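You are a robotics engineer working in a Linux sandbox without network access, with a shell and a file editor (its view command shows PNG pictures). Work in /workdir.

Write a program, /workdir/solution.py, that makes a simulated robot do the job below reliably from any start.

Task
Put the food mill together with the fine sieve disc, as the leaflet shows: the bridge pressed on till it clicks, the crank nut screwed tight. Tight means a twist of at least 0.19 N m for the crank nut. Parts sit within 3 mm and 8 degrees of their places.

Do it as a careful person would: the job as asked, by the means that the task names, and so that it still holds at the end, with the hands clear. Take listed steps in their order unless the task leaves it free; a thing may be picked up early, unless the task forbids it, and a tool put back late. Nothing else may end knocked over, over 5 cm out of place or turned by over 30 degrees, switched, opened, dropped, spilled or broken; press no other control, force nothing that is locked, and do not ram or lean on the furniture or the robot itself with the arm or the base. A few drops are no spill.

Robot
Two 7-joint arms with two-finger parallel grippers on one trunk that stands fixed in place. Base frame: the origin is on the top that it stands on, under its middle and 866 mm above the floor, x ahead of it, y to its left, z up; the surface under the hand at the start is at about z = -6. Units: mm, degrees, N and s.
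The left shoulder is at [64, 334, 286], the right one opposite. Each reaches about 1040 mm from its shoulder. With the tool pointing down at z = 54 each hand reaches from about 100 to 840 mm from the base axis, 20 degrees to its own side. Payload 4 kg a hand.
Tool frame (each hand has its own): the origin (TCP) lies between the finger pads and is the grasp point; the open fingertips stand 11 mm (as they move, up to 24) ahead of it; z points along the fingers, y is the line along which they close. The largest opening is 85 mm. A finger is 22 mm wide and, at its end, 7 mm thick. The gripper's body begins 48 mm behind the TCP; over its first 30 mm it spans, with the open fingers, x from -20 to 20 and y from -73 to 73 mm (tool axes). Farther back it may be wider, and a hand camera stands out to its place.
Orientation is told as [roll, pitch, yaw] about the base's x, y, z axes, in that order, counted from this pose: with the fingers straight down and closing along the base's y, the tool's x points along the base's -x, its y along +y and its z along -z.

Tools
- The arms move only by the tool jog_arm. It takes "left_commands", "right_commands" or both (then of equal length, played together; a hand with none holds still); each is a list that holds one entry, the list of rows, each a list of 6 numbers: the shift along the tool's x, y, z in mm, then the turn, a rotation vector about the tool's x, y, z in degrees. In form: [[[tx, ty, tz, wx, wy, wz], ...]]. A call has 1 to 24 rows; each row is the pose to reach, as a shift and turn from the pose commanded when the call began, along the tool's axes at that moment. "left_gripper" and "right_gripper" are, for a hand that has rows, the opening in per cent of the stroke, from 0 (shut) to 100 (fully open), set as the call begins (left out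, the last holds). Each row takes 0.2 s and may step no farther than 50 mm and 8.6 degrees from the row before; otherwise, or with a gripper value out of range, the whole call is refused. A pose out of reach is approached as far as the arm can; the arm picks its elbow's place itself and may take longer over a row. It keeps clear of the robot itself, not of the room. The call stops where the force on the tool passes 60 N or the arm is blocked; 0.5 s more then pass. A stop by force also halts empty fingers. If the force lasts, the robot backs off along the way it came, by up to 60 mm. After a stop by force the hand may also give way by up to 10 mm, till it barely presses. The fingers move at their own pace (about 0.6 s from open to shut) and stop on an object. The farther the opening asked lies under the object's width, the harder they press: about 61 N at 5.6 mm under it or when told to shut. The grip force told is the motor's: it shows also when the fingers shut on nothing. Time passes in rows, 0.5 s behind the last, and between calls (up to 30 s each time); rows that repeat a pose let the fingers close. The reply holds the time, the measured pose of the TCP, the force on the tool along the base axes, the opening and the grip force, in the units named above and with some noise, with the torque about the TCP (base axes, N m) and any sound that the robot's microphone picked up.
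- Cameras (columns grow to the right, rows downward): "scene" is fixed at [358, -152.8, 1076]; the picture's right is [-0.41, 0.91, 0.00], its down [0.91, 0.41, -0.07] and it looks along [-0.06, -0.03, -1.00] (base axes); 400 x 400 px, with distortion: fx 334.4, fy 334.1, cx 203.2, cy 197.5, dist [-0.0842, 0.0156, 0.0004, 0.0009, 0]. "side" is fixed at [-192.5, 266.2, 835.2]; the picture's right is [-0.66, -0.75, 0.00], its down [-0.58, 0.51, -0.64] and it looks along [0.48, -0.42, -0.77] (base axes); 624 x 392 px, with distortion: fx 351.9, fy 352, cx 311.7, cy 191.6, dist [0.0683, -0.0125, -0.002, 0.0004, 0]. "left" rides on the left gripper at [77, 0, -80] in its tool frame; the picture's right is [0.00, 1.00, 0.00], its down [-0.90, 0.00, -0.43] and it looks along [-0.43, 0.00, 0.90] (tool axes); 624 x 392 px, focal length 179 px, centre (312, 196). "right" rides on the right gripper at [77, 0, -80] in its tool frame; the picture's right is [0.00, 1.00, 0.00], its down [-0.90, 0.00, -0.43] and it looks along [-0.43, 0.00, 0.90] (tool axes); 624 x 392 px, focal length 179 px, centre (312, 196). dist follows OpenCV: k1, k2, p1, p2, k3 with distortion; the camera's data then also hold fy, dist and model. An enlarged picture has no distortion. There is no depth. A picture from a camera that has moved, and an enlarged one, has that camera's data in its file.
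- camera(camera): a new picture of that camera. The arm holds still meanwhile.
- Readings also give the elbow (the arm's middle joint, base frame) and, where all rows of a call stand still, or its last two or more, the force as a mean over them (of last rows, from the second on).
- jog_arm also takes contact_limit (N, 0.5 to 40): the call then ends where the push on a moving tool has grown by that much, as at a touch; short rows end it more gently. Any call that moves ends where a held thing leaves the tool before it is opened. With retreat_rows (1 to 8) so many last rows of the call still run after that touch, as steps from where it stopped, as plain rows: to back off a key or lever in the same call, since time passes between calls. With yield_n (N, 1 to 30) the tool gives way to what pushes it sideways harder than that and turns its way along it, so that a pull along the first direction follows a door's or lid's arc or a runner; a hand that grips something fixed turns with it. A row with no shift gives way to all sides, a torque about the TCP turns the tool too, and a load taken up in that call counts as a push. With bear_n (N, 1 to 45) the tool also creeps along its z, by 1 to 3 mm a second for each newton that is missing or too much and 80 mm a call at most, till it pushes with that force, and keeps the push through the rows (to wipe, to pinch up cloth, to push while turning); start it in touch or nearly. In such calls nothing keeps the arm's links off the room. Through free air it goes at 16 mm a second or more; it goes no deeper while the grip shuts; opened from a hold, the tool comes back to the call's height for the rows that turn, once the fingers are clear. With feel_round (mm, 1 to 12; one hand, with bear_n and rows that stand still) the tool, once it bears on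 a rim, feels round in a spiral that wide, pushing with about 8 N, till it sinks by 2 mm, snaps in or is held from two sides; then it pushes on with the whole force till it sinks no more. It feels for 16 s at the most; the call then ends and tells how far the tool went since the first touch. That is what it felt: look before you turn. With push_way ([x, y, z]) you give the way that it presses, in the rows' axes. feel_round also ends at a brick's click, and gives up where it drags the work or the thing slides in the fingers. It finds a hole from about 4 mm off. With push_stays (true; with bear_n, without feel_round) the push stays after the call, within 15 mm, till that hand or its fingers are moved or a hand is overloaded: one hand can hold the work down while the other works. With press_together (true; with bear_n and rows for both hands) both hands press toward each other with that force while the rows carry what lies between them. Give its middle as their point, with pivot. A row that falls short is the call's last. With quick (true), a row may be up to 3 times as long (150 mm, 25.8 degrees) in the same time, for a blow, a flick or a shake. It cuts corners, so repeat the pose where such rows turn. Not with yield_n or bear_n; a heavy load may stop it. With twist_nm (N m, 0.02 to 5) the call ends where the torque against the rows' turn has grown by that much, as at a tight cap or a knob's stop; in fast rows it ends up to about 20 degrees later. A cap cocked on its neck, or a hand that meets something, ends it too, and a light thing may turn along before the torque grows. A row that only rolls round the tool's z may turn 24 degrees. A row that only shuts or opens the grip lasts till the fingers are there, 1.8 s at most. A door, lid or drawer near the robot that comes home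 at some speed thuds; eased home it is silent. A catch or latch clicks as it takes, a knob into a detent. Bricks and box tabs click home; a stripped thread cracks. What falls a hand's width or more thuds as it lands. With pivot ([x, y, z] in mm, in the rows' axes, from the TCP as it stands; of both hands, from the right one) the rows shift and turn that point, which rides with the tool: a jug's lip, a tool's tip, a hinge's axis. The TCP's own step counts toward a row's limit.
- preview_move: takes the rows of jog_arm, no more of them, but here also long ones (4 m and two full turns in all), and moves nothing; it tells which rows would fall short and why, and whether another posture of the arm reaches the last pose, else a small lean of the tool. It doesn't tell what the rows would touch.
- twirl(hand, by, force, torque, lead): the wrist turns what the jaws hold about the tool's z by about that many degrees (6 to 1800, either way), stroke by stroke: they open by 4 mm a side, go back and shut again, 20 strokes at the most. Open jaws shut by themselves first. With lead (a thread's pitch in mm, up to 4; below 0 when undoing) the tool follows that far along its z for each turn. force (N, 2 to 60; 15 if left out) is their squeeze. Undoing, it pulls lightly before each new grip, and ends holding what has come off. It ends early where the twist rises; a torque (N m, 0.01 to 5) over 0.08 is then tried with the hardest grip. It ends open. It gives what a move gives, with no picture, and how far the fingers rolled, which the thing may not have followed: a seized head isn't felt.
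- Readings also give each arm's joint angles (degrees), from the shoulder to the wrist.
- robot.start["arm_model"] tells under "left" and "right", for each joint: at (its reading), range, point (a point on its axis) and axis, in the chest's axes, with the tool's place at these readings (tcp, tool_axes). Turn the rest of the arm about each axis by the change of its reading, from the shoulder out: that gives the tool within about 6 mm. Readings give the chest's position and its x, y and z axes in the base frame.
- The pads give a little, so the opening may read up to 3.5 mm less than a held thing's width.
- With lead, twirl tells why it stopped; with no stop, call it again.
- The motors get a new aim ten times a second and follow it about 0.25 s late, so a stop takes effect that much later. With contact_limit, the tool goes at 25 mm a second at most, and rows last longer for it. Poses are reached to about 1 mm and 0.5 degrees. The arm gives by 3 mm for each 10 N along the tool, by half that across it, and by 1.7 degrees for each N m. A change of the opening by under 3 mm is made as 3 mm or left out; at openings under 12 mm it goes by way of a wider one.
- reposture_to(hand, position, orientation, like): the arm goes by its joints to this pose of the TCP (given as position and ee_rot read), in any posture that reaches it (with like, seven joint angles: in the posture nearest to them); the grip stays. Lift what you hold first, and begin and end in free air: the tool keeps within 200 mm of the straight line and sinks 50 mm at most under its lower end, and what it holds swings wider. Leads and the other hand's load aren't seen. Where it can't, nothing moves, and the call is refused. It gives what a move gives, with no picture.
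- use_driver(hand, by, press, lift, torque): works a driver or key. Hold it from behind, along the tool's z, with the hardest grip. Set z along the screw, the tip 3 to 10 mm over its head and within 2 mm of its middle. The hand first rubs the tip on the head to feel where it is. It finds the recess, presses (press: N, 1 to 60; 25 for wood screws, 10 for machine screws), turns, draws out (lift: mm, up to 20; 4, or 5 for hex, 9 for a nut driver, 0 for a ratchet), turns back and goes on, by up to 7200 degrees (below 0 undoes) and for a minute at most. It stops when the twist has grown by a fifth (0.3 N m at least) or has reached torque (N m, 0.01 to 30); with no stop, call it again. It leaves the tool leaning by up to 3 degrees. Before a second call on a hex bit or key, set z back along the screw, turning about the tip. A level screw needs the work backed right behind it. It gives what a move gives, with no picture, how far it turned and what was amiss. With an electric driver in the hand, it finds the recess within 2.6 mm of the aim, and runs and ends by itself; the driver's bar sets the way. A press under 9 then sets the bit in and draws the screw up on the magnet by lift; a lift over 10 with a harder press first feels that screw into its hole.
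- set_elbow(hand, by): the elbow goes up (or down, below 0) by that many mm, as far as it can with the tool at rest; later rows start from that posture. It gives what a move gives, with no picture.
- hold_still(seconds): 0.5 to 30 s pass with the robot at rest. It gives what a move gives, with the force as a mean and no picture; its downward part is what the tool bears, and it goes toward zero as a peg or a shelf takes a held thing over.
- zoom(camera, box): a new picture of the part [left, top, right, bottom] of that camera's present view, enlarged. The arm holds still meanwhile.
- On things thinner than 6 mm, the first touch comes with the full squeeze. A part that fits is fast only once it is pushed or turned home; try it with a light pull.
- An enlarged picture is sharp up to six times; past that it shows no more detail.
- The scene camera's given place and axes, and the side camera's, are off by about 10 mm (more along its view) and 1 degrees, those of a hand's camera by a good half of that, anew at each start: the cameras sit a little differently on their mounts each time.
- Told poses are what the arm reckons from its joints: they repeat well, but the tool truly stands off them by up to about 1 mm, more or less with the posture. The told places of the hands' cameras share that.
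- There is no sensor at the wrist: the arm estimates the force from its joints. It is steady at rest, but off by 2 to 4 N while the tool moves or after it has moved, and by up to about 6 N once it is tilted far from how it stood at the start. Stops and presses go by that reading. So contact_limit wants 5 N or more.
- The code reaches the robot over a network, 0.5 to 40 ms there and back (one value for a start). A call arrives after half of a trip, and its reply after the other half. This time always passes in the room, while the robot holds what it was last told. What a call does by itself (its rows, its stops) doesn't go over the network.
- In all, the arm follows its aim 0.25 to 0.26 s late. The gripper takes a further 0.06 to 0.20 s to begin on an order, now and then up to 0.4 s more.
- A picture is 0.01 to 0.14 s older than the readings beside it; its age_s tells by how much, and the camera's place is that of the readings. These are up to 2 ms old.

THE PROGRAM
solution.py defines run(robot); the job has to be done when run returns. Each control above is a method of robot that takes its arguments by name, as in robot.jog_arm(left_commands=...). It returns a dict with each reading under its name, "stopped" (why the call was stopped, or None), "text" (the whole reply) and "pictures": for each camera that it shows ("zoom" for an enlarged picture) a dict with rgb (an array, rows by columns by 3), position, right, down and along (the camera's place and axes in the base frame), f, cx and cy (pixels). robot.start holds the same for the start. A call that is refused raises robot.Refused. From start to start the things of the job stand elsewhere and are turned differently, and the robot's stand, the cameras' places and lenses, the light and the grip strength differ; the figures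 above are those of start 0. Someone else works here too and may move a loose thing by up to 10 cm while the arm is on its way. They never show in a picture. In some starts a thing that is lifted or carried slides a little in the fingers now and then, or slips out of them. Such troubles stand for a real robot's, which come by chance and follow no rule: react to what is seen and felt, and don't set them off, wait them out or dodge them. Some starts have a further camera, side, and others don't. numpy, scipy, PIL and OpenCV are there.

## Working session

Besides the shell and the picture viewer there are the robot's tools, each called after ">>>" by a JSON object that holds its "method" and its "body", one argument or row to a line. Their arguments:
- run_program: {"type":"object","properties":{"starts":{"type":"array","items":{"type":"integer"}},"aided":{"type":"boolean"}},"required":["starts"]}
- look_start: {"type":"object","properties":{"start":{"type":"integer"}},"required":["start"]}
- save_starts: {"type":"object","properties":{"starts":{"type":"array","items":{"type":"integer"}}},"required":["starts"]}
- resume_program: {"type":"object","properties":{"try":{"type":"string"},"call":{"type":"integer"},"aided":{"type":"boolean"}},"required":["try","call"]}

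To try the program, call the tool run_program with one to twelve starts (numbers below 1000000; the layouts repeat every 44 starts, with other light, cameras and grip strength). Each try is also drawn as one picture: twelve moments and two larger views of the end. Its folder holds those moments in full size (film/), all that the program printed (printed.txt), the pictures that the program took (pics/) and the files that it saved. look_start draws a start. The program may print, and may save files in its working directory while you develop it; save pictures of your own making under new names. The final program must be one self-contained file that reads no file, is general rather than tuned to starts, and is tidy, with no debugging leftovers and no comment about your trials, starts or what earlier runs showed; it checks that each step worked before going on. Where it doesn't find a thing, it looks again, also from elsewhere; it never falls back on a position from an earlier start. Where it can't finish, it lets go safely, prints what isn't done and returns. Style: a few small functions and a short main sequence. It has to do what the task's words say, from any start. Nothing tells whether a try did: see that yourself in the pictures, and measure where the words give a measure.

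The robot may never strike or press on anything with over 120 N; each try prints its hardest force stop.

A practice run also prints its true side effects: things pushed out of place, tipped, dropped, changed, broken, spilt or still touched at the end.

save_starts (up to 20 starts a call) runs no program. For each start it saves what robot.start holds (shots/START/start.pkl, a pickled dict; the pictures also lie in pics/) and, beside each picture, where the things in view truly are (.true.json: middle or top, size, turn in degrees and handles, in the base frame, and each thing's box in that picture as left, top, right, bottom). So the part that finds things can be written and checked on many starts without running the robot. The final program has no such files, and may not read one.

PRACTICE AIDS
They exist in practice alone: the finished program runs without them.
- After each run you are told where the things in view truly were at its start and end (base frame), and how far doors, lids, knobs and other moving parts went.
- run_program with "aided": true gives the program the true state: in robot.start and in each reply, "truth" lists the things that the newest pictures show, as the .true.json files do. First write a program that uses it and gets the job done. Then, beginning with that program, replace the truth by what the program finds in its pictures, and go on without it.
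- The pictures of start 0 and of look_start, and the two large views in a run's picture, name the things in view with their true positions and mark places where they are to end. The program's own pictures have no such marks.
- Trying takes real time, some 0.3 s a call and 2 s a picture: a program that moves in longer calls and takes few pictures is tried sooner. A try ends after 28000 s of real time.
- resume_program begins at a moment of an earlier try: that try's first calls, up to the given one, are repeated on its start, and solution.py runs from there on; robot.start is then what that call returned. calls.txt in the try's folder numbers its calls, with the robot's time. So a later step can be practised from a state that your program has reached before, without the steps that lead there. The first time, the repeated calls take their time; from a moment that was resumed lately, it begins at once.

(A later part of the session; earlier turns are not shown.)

>>> {"method": "resume_program", "body": {
  "try": "037_start95",
  "call": 312
}}

```text
start 95: the program ran to its end; ended at 1499 s after 312 calls; force stops 0; side effects: none; picture: runs/038_start95/film.png
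truly, at the start (base frame, mm): food mill pan middle [374.0, 115.0, 51.0], turned -88.0 degrees; fine sieve disc middle [231.0, 338.0, 25.0], turned -49.0 degrees; mill paddle middle [349.0, -121.0, 51.0], turned 167.0 degrees; mill crank middle [347.0, -214.0, 39.0], turned -92.0 degrees; mill bridge middle [435.0, -152.0, 24.0], turned -92.0 degrees; crank nut middle [205.0, -93.0, 10.0], turned -102.0 degrees; nutcracker lever middle [713.0, 266.0, 224.0], turned to -0.0 degrees (shut 0.0, open 62.0); food mill leaflet middle [619.0, -49.0, 130.0], turned -94.0 degrees; food mill right board middle [353.0, -150.0, 19.0], turned -92.0 degrees; hazelnut cup middle [299.0, -355.0, 35.0], turned -122.0 degrees; muesli bowl middle [493.0, -487.0, 26.0], turned 88.0 degrees; oat flaker crank middle [727.0, -524.0, 95.0], turned to 0.0 degrees (shut 0.0, open 360.0); oat cup middle [294.0, -515.0, 35.0], turned -122.0 degrees; nutcracker middle [679.0, 267.0, 38.0], turned -92.0 degrees; food mill left board middle [355.0, 398.0, 4.0], turned -96.0 degrees
truly, at the end (base frame, mm): food mill pan middle [374.0, 115.0, 51.0], turned -87.0 degrees; fine sieve disc middle [418.0, 117.0, 39.0], turned 164.0 degrees; mill paddle middle [418.0, 128.0, 75.0], turned -2.0 degrees; mill crank middle [419.0, 148.0, 123.0], turned 88.0 degrees; mill bridge middle [417.0, 117.0, 97.0], turned -87.0 degrees; crank nut middle [418.0, 117.0, 126.0], turned 170.0 degrees; juice glass middle [317.0, 589.0, 43.0], turned 88.0 degrees; food mill leaflet middle [619.0, -49.0, 130.0], turned -94.0 degrees; coarse sieve disc middle [423.0, 445.0, 25.0], turned -96.0 degrees; nutcracker lever middle [713.0, 266.0, 224.0], turned to -0.0 degrees (shut 0.0, open 62.0); food mill right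 board middle [351.0, -149.0, 19.0], turned -92.0 degrees; citrus press lever middle [721.0, 516.0, 326.0], turned to -0.0 degrees (shut 0.0, open 65.0); food mill left board middle [355.0, 398.0, 4.0], turned -96.0 degrees; raclette pan middle [337.0, 789.0, 9.0], turned -2.0 degrees; raclette pan middle [239.0, 792.0, 9.0], turned -2.0 degrees; raclette pan middle [435.0, 786.0, 9.0], turned -2.0 degrees
truly, parts that move: nutcracker lever turns from 0 (shut) to 62 (open) degrees: -0 at the start, -0 to -0 on the way, -0 at the end; oat flaker crank turns from 0 (shut) to 360 (open) degrees: 0 at the start, 0 to 0 on the way, 0 at the end; citrus press lever turns from 0 (shut) to 65 (open) degrees: -0 at the start, -0 to -0 on the way, -0 at the end
END
```

```bash
cd /workdir && ls dev tmp | head -100 && cat dev/mk.sh dev/build.sh dev/tr.sh
```

```text
dev:
a_base.py
b_shapes.py
build.sh
c_vision.py
cal1.py
d_arm.py
dbg.py
dbg2.py
e_scene.py
ed.py
explore_lib.py
f_task.py
g_main.py
geo.py
kin.py
lg.py
lib0.py
mk.sh
mont.py
off.py
res.py
tr.sh
util.py

tmp:
T48.npy
T48b.npy
a.png
b.png
bak5
bak6
bak7
c.png
c1.py
d_arm_old.py
drop.py
e1.py
e2.py
e3.py
exp1.py
exp2.py
exp3.py
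exp4.py
exp5.py
flip.py
g1.py
g2.py
g3.py
g4.py
g5.py
l.py
m.png
main1.py
n1.py
n2.py
n3.py
o1
o1.py
o1.txt
o2
o2.py
o2.txt
o3.py
o4.py
o5.py
o6.py
o7.py
o8.py
p1.py
p2.py
p3.py
q1.py
q2.py
q3.py
resmain.py
s1.py
s10.py
s2.py
s3.py
s4.py
s5.py
s6.py
s7.py
s8.py
s9.py
undo.py
x.py
x1.py
#!/bin/bash
# traced build: mk.sh [main file]
cd /workdir; cat dev/a_base.py dev/b_shapes.py dev/c_vision.py dev/d_arm.py dev/e_scene.py dev/f_task.py "${@:-dev/g_main.py}" dev/dbg.py dev/dbg2.py > solution.py; python3 -m pyflakes solution.py 2>/dev/null | grep -i "undefined"; python3 -c "import ast;ast.parse(open('solution.py').read())"
#!/bin/bash
cd /workdir; cat dev/a_base.py dev/b_shapes.py dev/c_vision.py dev/d_arm.py dev/e_scene.py dev/f_task.py dev/g_main.py > solution.py; python3 -c "import ast;ast.parse(open('solution.py').read())"; wc solution.py
#!/bin/bash
# short trace of runs
for r in "$@"; do echo "== $r"; grep -a "TROUBLE\|REPOST\|>>>\|STEP.*False\|measure.*False\|plan.*False (\|cpu\|Not done\|The food\|DROP\|UNDO${X:+\\|$X}" /workdir/runs/$r/trace.txt | grep -v "joints allow\|for the test" | sed "s/\['.*'\]//; s/np.int64//g; s/array//; s/  */ /g" | cut -c1-${W:-130}; done
```

```bash
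cd /workdir && ls; ls -d */038* 2>/dev/null; X='FLIP\|plan' bash dev/tr.sh 038_start95 | head -80
```

```text
data
dev
pics
runs
shots
solution.py
start0
tmp
runs/038_start95
== 038_start95
FLIP 180 right 52.8784920095314 37.320065316160196
 >>> REFUSED [ 826 #343] reposture_to it found no way there; nothing moved
[ 905 #372] plan nut False ('right', ([ 0. , 4.8, -14.5]), 'lean 22/58 cost 9.9', '[273.2 -38.9 23.8] up[ 0.01 0.01 -1. ] h135.9',
 >>> REFUSED [ 939 #387] reposture_to it found no way there; nothing moved
 >>> [ 943 #389] jog_arm right hand out of reach, approached as far as the arm can: row 3 (row 3: joint 1, 7 at its end (1 is at t
[ 946 #389] TROUBLE the right hand did not get to its place 
 >>> REFUSED [ 952 #392] reposture_to it found no way there; nothing moved
[ 1036 #425] plan nut False ('left', ([ 3.5, 13.1, -10.1]), 'lean 37/33 cost 5.8', '[281.4 -36.2 24.6] up[-0. -0.01 -1. ] h-30.9',
[ 1064 #435] TROUBLE it has been moved 
[ 1084 #448] measure nut False [-0.19, -0.04, -0.27]
[ 1185 #480] plan nut False ('right', ([ 0. , 12.3, -8.5]), 'lean 31/53 cost 6.4', '[ 247. -116.8 25.6] up[ 0.12 -0.02 -0.99] h82.
[ 1286 #522] plan nut False ('right', ([ 0. , 10.4, 27.7]), 'lean 52/37 cost 12.5', '[ 299. -142.6 23. ] up[ 0.01 -1. 0. ] h0.3', 
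[ 1303 #528] TROUBLE something is in the way of the fingers 
[ 1359 #551] plan nut False ('right', ([ 5. , 18.6, 18.7]), 'lean 33/41 cost 5.3', '[ 298.9 -143.1 23.3] up[-0. -1. -0.] h-0.1', '
[ 1445 #587] plan nut True ('right', ([ 0. , 0. , 25.8]), 'lean 0/0 cost 0.3', '[ 340.2 -129.9 11. ] up[-0.4 -0.2] h-66.0', '->', 
cpu 199
```

```bash
cd /workdir && ls runs/038_start95 runs/038_start95/film; grep -a "FLIP\|plan\|STEP\|TROUBLE\|measure\|heard" runs/038_start95/trace.txt | cut -c1-260 | head -80; cat tmp/flip.py
```

```text
runs/038_start95:
calls.txt
film
film.png
fits.pkl
log.txt
ov332_still_there_nut.jpg
ov340_check_load_nut.jpg
ov369_review_crank.jpg
ov376_still_there_nut.jpg
ov384_check_load_nut.jpg
ov422_review_crank.jpg
ov435_still_there_nut.jpg
ov477_review_crank.jpg
ov487_still_there_nut.jpg
ov495_check_load_nut.jpg
ov519_review_crank.jpg
ov527_still_there_nut.jpg
ov548_review_crank.jpg
ov555_still_there_nut.jpg
ov563_check_load_nut.jpg
ov587_review_crank.jpg
ov591_still_there_nut.jpg
ov599_check_load_nut.jpg
ov603_still_there_pan.jpg
ov604_check_load_nut.jpg
ov606_check_load_nut.jpg
ov607_still_there_pan.jpg
ov621_review_crank.jpg
ov621_review_nut.jpg
pics
printed.txt
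solution.py
trace.txt
v0318.pkl
v0321.pkl
v0325.pkl
v0328.pkl
v0332.pkl
v0340.pkl
v0355.pkl
v0358.pkl
v0362.pkl
v0365.pkl
v0369.pkl
v0372.pkl
v0376.pkl
v0384.pkl
v0397.pkl
v0409.pkl
v0412.pkl
v0415.pkl
v0418.pkl
v0422.pkl
v0425.pkl
v0435.pkl
v0442.pkl
v0445.pkl
v0448.pkl
v0451.pkl
v0455.pkl
v0460.pkl
v0463.pkl
v0467.pkl
v0471.pkl
v0474.pkl
v0477.pkl
v0480.pkl
v0487.pkl
v0495.pkl
v0506.pkl
v0509.pkl
v0512.pkl
v0515.pkl
v0519.pkl
v0522.pkl
v0527.pkl
v0535.pkl
v0539.pkl
v0542.pkl
v0545.pkl
v0548.pkl
v0551.pkl
v0555.pkl
v0563.pkl
v0574.pkl
v0577.pkl
v0580.pkl
v0583.pkl
v0587.pkl
v0591.pkl
v0599.pkl
v0603.pkl
v0604.pkl
v0606.pkl
v0607.pkl
v0617.pkl
v0621.pkl
views.pkl

runs/038_start95/film:
00_0s.png
01_28s.png
02_64s.png
03_116s.png
04_207s.png
05_290s.png
06_440s.png
07_582s.png
08_836s.png
09_1040s.png
10_1369s.png
11_1499s.png
[  771 #325] measure nut True [0.92, 0.98, 1.09]
FLIP 180 right 52.8784920095314 37.320065316160196
[  843 #348] STEP flip True
[  868 #362] measure nut True [1.12, 1.12, 0.48]
[  905 #372] plan nut False ('right', array([  0. ,   4.8, -14.5]), 'lean 22/58 cost 9.9', '[273.2 -38.9  23.8] up[ 0.01  0.01 -1.  ] h135.9', '->', '[328.  -53.4  17.8] up[ 0.    0.98 -0.17] h180.0')
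[  946 #389] TROUBLE the right hand did not get to its place ['<module>', 'run', 'run', 'attempt', 'put_on', 'set_down', 'travel']
[  998 #415] measure nut True [1.15, 1.03, 0.95]
[ 1036 #425] plan nut False ('left', array([  3.5,  13.1, -10.1]), 'lean 37/33 cost 5.8', '[281.4 -36.2  24.6] up[-0.   -0.01 -1.  ] h-30.9', '->', '[337.4 -50.4  19.5] up[ 0.    0.93 -0.37] h180.0')
[ 1064 #435] TROUBLE it has been moved ['run', 'run', 'attempt', 'put_on', 'pick', 'grasp']
[ 1084 #448] measure nut False [-0.19, -0.04, -0.27]
[ 1150 #471] measure nut True [0.9, 1.1, 1.11]
[ 1185 #480] plan nut False ('right', array([ 0. , 12.3, -8.5]), 'lean 31/53 cost 6.4', '[ 247.  -116.8   25.6] up[ 0.12 -0.02 -0.99] h82.2', '->', '[ 296.  -142.2   15.9] up[ 0. -1.  0.] h0.0')
[ 1251 #512] measure nut True [1.11, 1.07, 1.0]
[ 1286 #522] plan nut False ('right', array([ 0. , 10.4, 27.7]), 'lean 52/37 cost 12.5', '[ 299.  -142.6   23. ] up[ 0.01 -1.    0.  ] h0.3', '->', '[ 339.  -126.6    2.8] up[ 0. -0.] h45.0')
[ 1303 #528] TROUBLE something is in the way of the fingers ['run', 'run', 'attempt', 'put_on', 'pick', 'grasp']
[ 1327 #542] measure nut True [0.82, 1.1, 1.02]
[ 1359 #551] plan nut False ('right', array([ 5. , 18.6, 18.7]), 'lean 33/41 cost 5.3', '[ 298.9 -143.1   23.3] up[-0. -1. -0.] h-0.1', '->', '[ 337.3 -133.5    6.4] up[ 13.9 -13.9] h45.0')
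[ 1416 #580] measure nut True [1.15, 0.98, 0.34]
[ 1445 #587] plan nut True ('right', array([ 0. ,  0. , 25.8]), 'lean 0/0 cost 0.3', '[ 340.2 -129.9   11. ] up[-0.4 -0.2] h-66.0', '->', '[418.4 116.8 120.1] up[0. 0.] h-132.4')
[ 1499 #621] STEP put on the crank nut True

def flip(scene):
    scene.find('nut'); scene.focus=scene.at['nut'][:3,3]
    spots=pose(free_spot(scene,'nut'))@YAWS
    for tilt in (180,160,145):
        rests=scene.shapes['nut'].rests([turn(X,way*tilt)[:3,2] for way in (1,-1)])
        p=plan(scene,'nut',np.vstack([spots[::3]@r for r in rests]),TABLE)
        if p: break
    print('FLIP',tilt,p.arm.side,lean_of(scene.at['nut']@p.grip),lean_of(p.goal@p.grip))
    pick(scene,'nut',p); set_down(scene,'nut',p.arm,p.goal)
STEPS.insert(6,('flip',flip))
```

```bash
cd /workdir && cat dev/a_base.py dev/b_shapes.py dev/c_vision.py
```

```text
import re
from collections import namedtuple
from contextlib import suppress
from functools import cached_property, lru_cache, partial
from itertools import product

import cv2
import numpy as np
from numpy.linalg import inv, norm
from scipy.ndimage import map_coordinates
from scipy.optimize import differential_evolution
from scipy.spatial import ConvexHull, cKDTree
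from scipy.spatial.transform import Rotation

X, Y, Z = np.eye(3)


class Trouble(Exception):
    """A step did not come out as it should."""


class Lost(Trouble):
    """A thing was looked for everywhere in vain."""


# ---------------------------------------------------------------- poses (4 x 4, mm and degrees)

def pose(place=(0, 0, 0), axes=np.eye(3)):
    T = np.eye(4)
    T[:3, :3], T[:3, 3] = axes, place
    return T


def nudge(six):
    """The pose for a shift and a rotation vector, or a stack of them."""
    T = np.tile(np.eye(4), six.shape[:-1] + (1, 1))
    T[..., :3, :3], T[..., :3, 3] = Rotation.from_rotvec(six[..., 3:6], degrees=True).as_matrix(), six[..., :3]
    return T


def as_six(T):
    return np.r_[T[:3, 3], Rotation.from_matrix(T[:3, :3]).as_rotvec(degrees=True)]


def turn(axis, degrees):
    return nudge(np.r_[0, 0, 0, axis * degrees])


def apply(T, points):
    return points @ np.swapaxes(T[..., :3, :3], -1, -2) + T[..., None, :3, 3]


def unit(v):
    return v / (norm(v, axis=-1, keepdims=True) + 1e-12)


def angle(a, b):
    return np.degrees(np.arccos(np.clip((unit(a) * unit(b)).sum(-1), -1, 1)))


def heading(T):
    return np.degrees(np.arctan2(T[1, 0], T[0, 0]))


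def swing(a, b):
    """The shortest turn that takes direction a to direction b."""
    return turn(unit(np.cross(a, b) + 1e-9 * X), angle(a, b))


def raised(T, height):
    """The pose, or stack of poses, lifted to that height if it lies lower."""
    T = T.copy()
    T[..., 2, 3] = np.maximum(T[..., 2, 3], height)
    return T


def enlarged(factor):
    return np.diag([factor, factor, factor, 1])


DOWN = turn(Y, 180)
YAWS = np.array([turn(Z, yaw) for yaw in range(0, 360, 15)])


# ---------------------------------------------------------------- shapes

class Shape:
    """Convex solids, lines drawn on them and plain screens; holds samples of the edges that a camera can see."""

    def __init__(self, solids, lines=(), screens=(), reds=(), scale=1.0, spacing=1.0):
        self.reds = scale * np.reshape(reds, (-1, 3))
        hulls = [ConvexHull(points * scale) for points in (*solids, *screens)]
        self.faces = [np.unique(hull.equations.round(5), axis=0) for hull in hulls]
        self.corners = np.vstack([hull.points for hull in hulls])
        edges = [(a * scale, b * scale, facing, facing) for line, facing in lines for a, b in zip(line, line[1:])]
        for hull in hulls[:len(solids)]:
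            normals = hull.equations[:, :3]
            edges += [(hull.points[corner[k - 1]], hull.points[corner[k - 2]], normals[i], normals[j])
                      for i, corner in enumerate(hull.simplices) for k, j in enumerate(hull.neighbors[i])
                      if j > i and normals[i] @ normals[j] < 0.9999]
        edges = np.array(edges, float)
        length = norm(edges[:, 1] - edges[:, 0], axis=1)
        run = np.arange(spacing / 2, length.sum(), spacing)
        i = np.searchsorted(length.cumsum(), run)
        self.ways, self.normals = unit(edges[i, 1] - edges[i, 0]), edges[i, 2:]
        self.points = edges[i, 1] - self.ways * (length.cumsum()[i] - run)[:, None]
        self.middle = (self.corners.min(0) + self.corners.max(0)) / 2
        self.radius = norm(self.corners - self.middle, axis=1).max()
        bend = (self.normals[:, 0] * self.normals[:, 1]).sum(1)
        self.sharp = (bend < 0.67) | (bend > 0.9999)

    def hides(self, points, eye):
        hidden = np.zeros(len(points), bool)
        for faces in self.faces:
            here, there = (p @ faces[:, :3].T + faces[:, 3] + 0.1 for p in (points, eye))
            share = here / (here - there + 1e-12)
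            hidden |= np.where(here > there, share, 0).max(1).clip(0) < np.where(here < there, share, 1).min(1).clip(max=1)
        return hidden

    def visible(self, eye):
        front = ((eye - self.points)[:, None] * self.normals).sum(-1) > 0
        shown = np.flatnonzero(front.any(1) & (self.sharp | ~front.all(1)))
        return shown[~self.hides(self.points[shown], eye)]

    def distance(self, points):
        return np.min([(points @ faces[:, :3].T + faces[:, 3]).max(-1) for faces in self.faces], axis=0)

    def rests(self, ups):
        """Its poses with each of these directions upward, the middle over the origin and the lowest point at height 0."""
        lying = [swing(up, Z) @ pose(-self.middle) for up in ups]
        return [pose(-apply(T, self.corners)[:, 2].min() * Z) @ T for T in lying]


def ring(radius, z, x=0, span=(0, 360), count=48):
    a = np.radians(np.linspace(*span, count + 1))
    return np.c_[x + radius * np.cos(a), radius * np.sin(a), z + 0 * a]


def lathe(*profile, **how):
    return np.vstack([ring(radius, z, **how) for radius, z in profile])


def shell(*profile):
    return [lathe(*profile, span=(a, a + 15), count=1) for a in range(0, 360, 15)]


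def box(xs, ys, zs):
    xs, ys = (v if isinstance(v, tuple) else (-v, v) for v in (xs, ys))
    return np.array([(x, y, z) for x in xs for y in ys for z in zs], float)


def mill_shapes(scale):
    """The parts as the leaflet draws them, each with z along the mill's axis."""
    blade = [ring(r, -9.2 + 27.2 * np.linspace(0, 1, 43) ** 1.5, span=(0, 210), count=42) for r in (12, 49)]
    vanes = [np.vstack([rim[[k, k + 3]] - drop * Z for rim in blade for drop in (0.3, 2.3)]) for k in range(0, 42, 3)]
    handle = apply(pose(-10 * Z) @ turn(X, 90), lathe((7.9, 98), (10.3, 150), (9, 170.5)))
    parts = {
        'pan': dict(
            solids=[box((78 * s, 103.7 * s), 11.9, (-3.9, 0)) for s in (1, -1)] + [handle]
            + [lathe((3, 0), (3, 9), (1.5, 12), x=x) for x in (94, -94)],
            lines=[(ring(83, 0, span=(a + 9, a + 171)), Z) for a in (0, 180)]
            + [(ring(r, z, count=96), Z) for r, z in ((79.9, 0), (54, -60), (46.8, -72))],
            screens=shell((80.6, 0), (83, 0), (54.6, -60), (57, -60)) + shell((54.6, -60), (57, -60), (54.6, -75), (57, -75)),
            reds=box(3, tuple(range(-160, -105, 10)), [-10])),
        'disc': dict(
            solids=[lathe((53.2, 0.3), (53.2, 3), count=96), lathe((11, 3), (11, 16)), lathe((2.9, 16), (2.9, 29.3), (1.5, 32))]),
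        'paddle': dict(
            solids=[lathe((12, 0), (12, 18)), lathe((7.5, 18), (7.5, 62), (5.8, 66)), box(3.5, 3.5, (66, 76.5)),
                    lathe((3, 76.5), (3, 85), (2, 86))],
            lines=[(np.vstack([blade[0][0], blade[1], blade[0][-1]]), facing) for facing in (Z, -Z)], screens=vanes),
        'bridge': dict(
            solids=[box(104, 12.9, (0.7, 6.05))] + [box((30 * s, 70.1 * s), 13.1, (5.6, 7.8)) for s in (1, -1)],
            lines=[(ring(r, z, x), facing) for r, x in ((8.2, 0), (3.7, 94), (3.7, -94)) for z, facing in ((6.05, Z), (0, -Z))],
            reds=box((-62, -50, -38, 38, 50, 62), 7, [7.8])),
        'crank': dict(
            solids=[box(12, 12, (0, 12)), box((11, 76), 8.9, (2.9, 8.9)), lathe((6.5, 8.9), (6.5, 17.5), x=64),
                    lathe((6.5, 16.2), (11, 20.6), (11, 41.3), (6.6, 45.8), x=64)],
            lines=[(box(3.85, 3.85, [z])[[0, 1, 3, 2, 0]], facing) for z, facing in ((12, Z), (0, -Z))],
            reds=ring(6, 31, x=64, count=12)),
        'nut': dict(
            solids=[lathe((11, 3.2), (13.8, 4.4), (13.8, 12.9), (12.6, 14)), lathe((11, 0), (11, 3.2))],
            lines=[(ring(4.95, 14), Z), (ring(3.3, 14), Z), (ring(3.3, 0), -Z)], spacing=0.6)}
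    return {name: Shape(**part, scale=scale) for name, part in parts.items()}


def fingertip(gap):
    """How far the fingertips stand ahead of the TCP at an opening."""
    return np.sqrt(57.8 ** 2 - (gap / 2 - 5.7) ** 2) - 33.6


@lru_cache(64)
def hand_shape(gap):
    """The gripper in the tool's frame; its lines are the edges of the finger pads."""
    tip, y = fingertip(gap), gap / 2
    heel = tip - 37.5
    lines = [np.array(line) for line in (
        [(11, y + 1.46, tip - 7), (11, y + 1.46, heel), (11, y + 6.57, heel), (11, y + 6.57, tip - 7)],
        [(11, y + 0.5, tip - 3.55), (11, y + 6, tip - 3.55)], [(-11, y, tip - 8), (-11, y, heel), (-11, y + 3, heel)])]
    finger = [box(11, (y, y + 7), (heel, tip)), box(7, (y, y + 14), (heel - 12, tip - 12)),
              np.vstack([box(19, (y + 1, y + 14), [heel]), box(19, (5, 20), [-80])]),
              np.vstack([box(17, (y + 8, y + 36), [heel - 8]), box(17, (45, 72), [-75])])]
    body = [box(20, 38, (-80, -48)), box((-52, 38), 38, (-145, -78)), box((38, 95), 14, (-125, -98)),
            box((-46, 80), 46, (-310, -135))]
    both = np.array([[1, 1, 1], [1, -1, 1]])
    return Shape([], [(line * s, X) for line in lines for s in both], [f * s for f in finger for s in both] + body,
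                 spacing=0.5)


# ---------------------------------------------------------------- seeing

def find_edges(rgb):
    """Edge points to a fraction of a pixel, and the direction across each."""
    picture = cv2.GaussianBlur(rgb.astype(np.float32), (0, 0), 1.1)
    light = cv2.GaussianBlur(picture.mean(2), (0, 0), 8)[..., None] + 25
    gx, gy = (cv2.Sobel(picture, -1, k, 1 - k) / light for k in (1, 0))
    xx, yy, xy = (gx * gx).sum(2), (gy * gy).sum(2), 2 * (gx * gy).sum(2)
    across, strength = np.arctan2(xy, xx - yy) / 2, 1000 * np.sqrt((xx + yy + np.hypot(xy, xx - yy)) / 2)
    dx, dy, faint = np.cos(across), np.sin(across), np.clip(4 * np.percentile(strength, 10), 80, 130)
    v, u = np.nonzero(cv2.Canny(np.int16(strength * dx), np.int16(strength * dy), faint, 1.8 * faint, L2gradient=True))
    dx, dy = dx[v, u], dy[v, u]
    before, on, after = (map_coordinates(strength, [v + k * dy, u + k * dx], order=1) for k in (-1, 0, 1))
    peak = np.clip((before - after) / (2 * (before - 2 * on + after) - 1e-6), -0.7, 0.7)
    return np.c_[u + peak * dx, v + peak * dy], across[v, u]


class View:
    """A hand camera's picture, with its edges and the hand's pose."""

    def __init__(self, arm, picture):
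        self.arm, self.gap, self.rgb = arm, arm.gap, picture['rgb']
        self.focal, self.middle = picture['f'], np.array([picture['cx'], picture['cy']]) - 0.5
        self.tool = told_camera(picture) @ inv(arm.told_mount)
        self.screens = [(shape, self.tool @ T) for shape, T in [(hand_shape(arm.gap), pose()), *arm.load]]
        self.last = np.array(self.rgb.shape[1::-1]) - 1
        self.edges, self.across = find_edges(self.rgb)
        u, v = np.round(self.edges).astype(int).clip(0, self.last).T
        blank = np.ones((8, *self.rgb.shape[:2]), np.uint8)
        blank[:, v, u] = np.cos(2 * self.across - np.arange(8)[:, None] * np.pi / 4) < 0.8
        self.apart = np.array([cv2.distanceTransform(b, cv2.DIST_L2, 3).clip(0, 60) for b in blank], np.float16)
        self.apart[:, [0, -1]] = self.apart[:, :, [0, -1]] = 20

    @property
    def camera(self):
        return self.tool @ self.arm.mount

    @cached_property
    def wood(self):
        """Where the table shows round a thing that lies on it: it is warmer in colour than the boards."""
        r, _, b = np.moveaxis(cv2.blur(self.rgb, (3, 3)) + 20.0, -1, 0)
        return r / b > 0.65 * np.percentile(r / b, 75)

    def pixels(self, M, points):
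        seen = apply(M, points)
        return seen[..., :2] / np.maximum(seen[..., 2:], 1) * self.focal + self.middle

    def ground(self, u, v, height):
        """The point at that height which a pixel shows."""
        ray = self.camera[:3, :3] @ np.r_[(u, v) - self.middle, self.focal]
        return self.camera[:3, 3] + ray * (height - self.camera[2, 3]) / ray[2]

    def outline(self, shape, T, others=()):
        """The shape's edge samples that show in this picture, their pixels and the direction across each."""
        M = inv(self.camera) @ T
        shown = shape.visible(inv(M)[:3, 3])
        for other, place in (*others, *self.screens):
            if other is not shape:
                shown = shown[~other.hides(apply(inv(place) @ T, shape.points[shown]), (inv(place) @ self.camera)[:3, 3])]
        points = shape.points[shown]
        spots = self.pixels(M, points)
        du, dv = (self.pixels(M, points + 0.1 * shape.ways[shown]) - spots).T
        inside = self.frames(apply(T, points))
        return points[inside], spots[inside], np.arctan2(du, -dv)[inside]

    def nearness(self, poses, points, across, soft=3.0):
        """For each pose, how close the samples come to edges that run their way (0 to 1)."""
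        u, v = np.moveaxis((self.pixels(inv(self.camera) @ poses, points) + 0.5).astype(int), -1, 0)
        apart = self.apart[np.round(across * 8 / np.pi).astype(int) % 8, v.clip(0, self.last[1]), u.clip(0, self.last[0])]
        return (1 / (1 + apart.astype(np.float32) / soft)).sum(-1) / max(len(points), 1)

    def misses(self, spots, across, within):
        """How far across each sample its edge lies, in pixels; infinite where there is none within reach."""
        def key(where, way):
            return np.c_[where, 1.6 * within * np.cos(2 * way), 1.6 * within * np.sin(2 * way)]
        far, i = cKDTree(key(self.edges, self.across)).query(key(spots, across), distance_upper_bound=within)
        du, dv = (self.edges[i % len(self.edges)] - spots).T
        return np.where(np.isfinite(far), du * np.cos(across) + dv * np.sin(across), np.inf)

    def frames(self, points):
        spots = self.pixels(inv(self.camera), points)
        return ((spots > 2) & (spots < self.last - 2)).all(-1)

    def sample(self, image, points):
        u, v = np.moveaxis(self.pixels(inv(self.camera), points).round().clip(0, self.last).astype(int), -1, 0)
        return image[v, u]


def told_camera(picture):
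    axes = np.array([picture['right'], picture['down'], picture['along']]).T
    return pose(picture['position'], Rotation.from_matrix(axes).as_matrix())


def thin(outline, count):
    points, _, across = outline
    keep = np.linspace(0, len(points), min(count, len(points)), endpoint=False).astype(int)
    return points[keep], across[keep]


def best_nudge(rate, spread):
    """The nudge within the spread that rates highest."""
    found = differential_evolution(lambda six: -rate(nudge(six.T)), [(-s, s) for s in spread], maxiter=90, popsize=30,
                                   strategy='randtobest1bin', tol=0.003, recombination=0.95, seed=0, polish=False,
                                   vectorized=True, updating='deferred')
    return nudge(found.x)


def snap(sights, place, leeway, reaches=(6, 4, 3, 3, 2, 2)):
    """Least squares on the edges. sights: (view, shape, others); place(x, view): the pose; leeway: how free x is."""
    x = np.zeros(len(leeway))
    for within in reaches:
        normal, pull = np.diag(1 / np.square(leeway)), -x / np.square(leeway)
        for view, shape, others in sights:
            points, spots, across = view.outline(shape, place(x, view), others)
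            miss = view.misses(spots, across, within)
            weight = min(1, 150 / max(len(miss), 1)) / (1 + (3 * miss / within) ** 2) ** 2
            moved = np.array([inv(view.camera) @ place(x + dx, view) for dx in 1e-3 * np.eye(len(x))])
            slope = ((view.pixels(moved, points) - spots) * np.c_[np.cos(across), np.sin(across)]).sum(-1) / 1e-3
            normal, pull = normal + (slope * weight) @ slope.T, pull + slope @ (weight * miss.clip(-99, 99))
        x = x + np.linalg.solve(normal, pull)
    return x


def match(views, shape, T, others=()):
    """The share of the shape's outline that lies on edges in the pictures, each of which may be a little off."""
    hits, least = [], 0
    for view in views:
        seen = pose(snap([(view, shape, others)], lambda x, _: pose(x) @ T, [0.3] * 3, (4, 3))) @ T
        slack = max(1.5, 0.45 * view.focal / norm((T - view.camera)[:3, 3]))
        hits += list(abs(view.misses(*view.outline(shape, seen, others)[1:], slack + 1)) < slack)
        least += max(0.4 * len(view.outline(shape, seen)[0]), 40)
    return sum(hits) / max(len(hits), least)


def redness(view):
    r, g, b = np.moveaxis(view.rgb.astype(np.float32), -1, 0)
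    return np.clip(4 * (r - 2 * g + np.minimum(b, g)) / (r + 15) - 1, 0, 1)


def blackness(view, places, T=pose(), ranks=(5, 20)):
    """How much darker than its surroundings a nut that is turned like T looks at each place."""
    light = np.log(cv2.GaussianBlur(2.0 * view.rgb.max(2) - view.rgb.min(2), (0, 0), 1) + 20)
    inner, outer = (view.sample(light, places[..., None, :] + circle[1:])
                    for circle in (ring(7, 0, count=20) @ T[:3, :3].T, ring(21, 0, count=20)))
    return np.percentile(outer, ranks, axis=-1).mean(0) - np.percentile(inner, 60, axis=-1)


def count_holes(view, T, radius):
    """The number of dark dots on a disc, away from its hub."""
    x, y = np.mgrid[-1:1:256j, -1:1:256j]
    grey = view.sample(view.rgb.mean(2), apply(T, radius * np.dstack([x, y, 0 * x]) + 3 * Z))
    dark, band = cv2.GaussianBlur(grey, (0, 0), 7) - cv2.GaussianBlur(grey, (0, 0), 1.2), abs(np.hypot(x, y) - 0.6) < 0.32
    areas = cv2.connectedComponentsWithStats(np.uint8(band & (dark > np.percentile(dark[band], 82))))[2][1:, -1]
    return (areas > 5).sum()


def fit(views, shape, T, spread, others=()):
    """The pose near T at which the shape fits the pictures best, and its match."""
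    middle = pose(shape.middle)
    samples = [(view, *thin(view.outline(shape, T, others), 110)) for view in views]
    T = T @ middle @ best_nudge(lambda N: sum(view.nearness(T @ middle @ N @ inv(middle), *sample)
                                              for view, *sample in samples), spread) @ inv(middle)
    T = T @ nudge(snap([(view, shape, others) for view in views], lambda x, _: T @ nudge(x), np.array(spread) / 3))
    return T, match(views, shape, T, others)


def track(views, shape, T, spread, others=()):
    """Fits the shape close to T, or three times as far off where that matches clearly better."""
    near, far = (fit(views, shape, T, np.multiply(spread, k), others) for k in (1, 3))
    return far if far[1] > near[1] + 0.07 else near


def best_of(fits):
    return max(fits, key=lambda found: found[1])


def peaks(scores, apart):
    """Where a grid of scores is highest within that many cells, as indices, the highest first."""
    rows, columns = np.nonzero(scores == cv2.dilate(scores, np.ones((2 * apart + 1,) * 2)))
    return sorted(zip(rows, columns), key=lambda cell: -scores[cell])


def patch(middle, step):
    return middle + np.dstack(np.mgrid[-170:170:step, -170:170:step, :1])


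def slide(view, layers, shape, T, shifts):
    """How well the shape's edges and red spots agree with a picture's layers after each shift."""
    points, across = thin(view.outline(shape, T), 50)
    which = np.r_[np.round(across * 8 / np.pi) % 8, [8] * len(shape.reds)].astype(int)
    seen, shifts = apply(inv(view.camera) @ T, np.r_[points, shape.reds]), shifts @ view.camera[:3, :3]
    x, y, z = (np.float32(seen[:, k]) + np.float32(shifts[..., k, None]) for k in range(3))
    u, v = (np.int32(side / z * view.focal + float(view.middle[k] + 0.5)).clip(0, view.last[k]) for k, side in enumerate((x, y)))
    return cv2.dilate(layers[which, v, u].mean(-1), None)


def scan(views, shape, rests, middle):
    """Slides the shape, lying each way, over a patch that the pictures show; gives the likeliest poses first."""
    shifts, found = patch(0, 3), []
    nears = [1 / (1 + (view.apart.astype(np.float32) / (1 + shape.radius / 90)) ** 2) for view in views]
    layers = [np.array([*(k - 0.75 * cv2.blur(k, (21, 21)) for k in near), redness(view)]) for view, near in zip(views, nears)]
    for rest, yaw in product(rests, range(0, 360, 8)):
        T = pose(middle) @ turn(Z, yaw) @ rest
        scores = cv2.GaussianBlur(sum(slide(*pair, shape, T, shifts) for pair in zip(views, layers)), (3, 3), 0.4)
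        found += [(scores[cell], pose(shifts[cell]) @ T) for cell in peaks(scores, 10)[:3]]
    return [T for _, T in sorted(found, key=lambda item: -item[0])]


def black_spots(views, middle):
    """The places in the pictures that may be the nut, and how black each is."""
    grid = patch(middle, 2.5)
    dark = np.median([blackness(view, grid) for view in views], axis=0)
    return [(grid[cell], dark[cell]) for cell in peaks(dark, 7) if dark[cell] > 0.2]


def distinct(poses, count, axes=0):
    """The first few of the poses that differ from each other in place or in the last so many of their axes."""
    kept, weights = [], np.r_[[0] * (3 - axes), [50] * axes, 1]
    for T in poses:
        if len(kept) < count and all(norm((T - other) * weights, axis=0).max() > 25 for other in kept):
            kept.append(T)
    return kept
```

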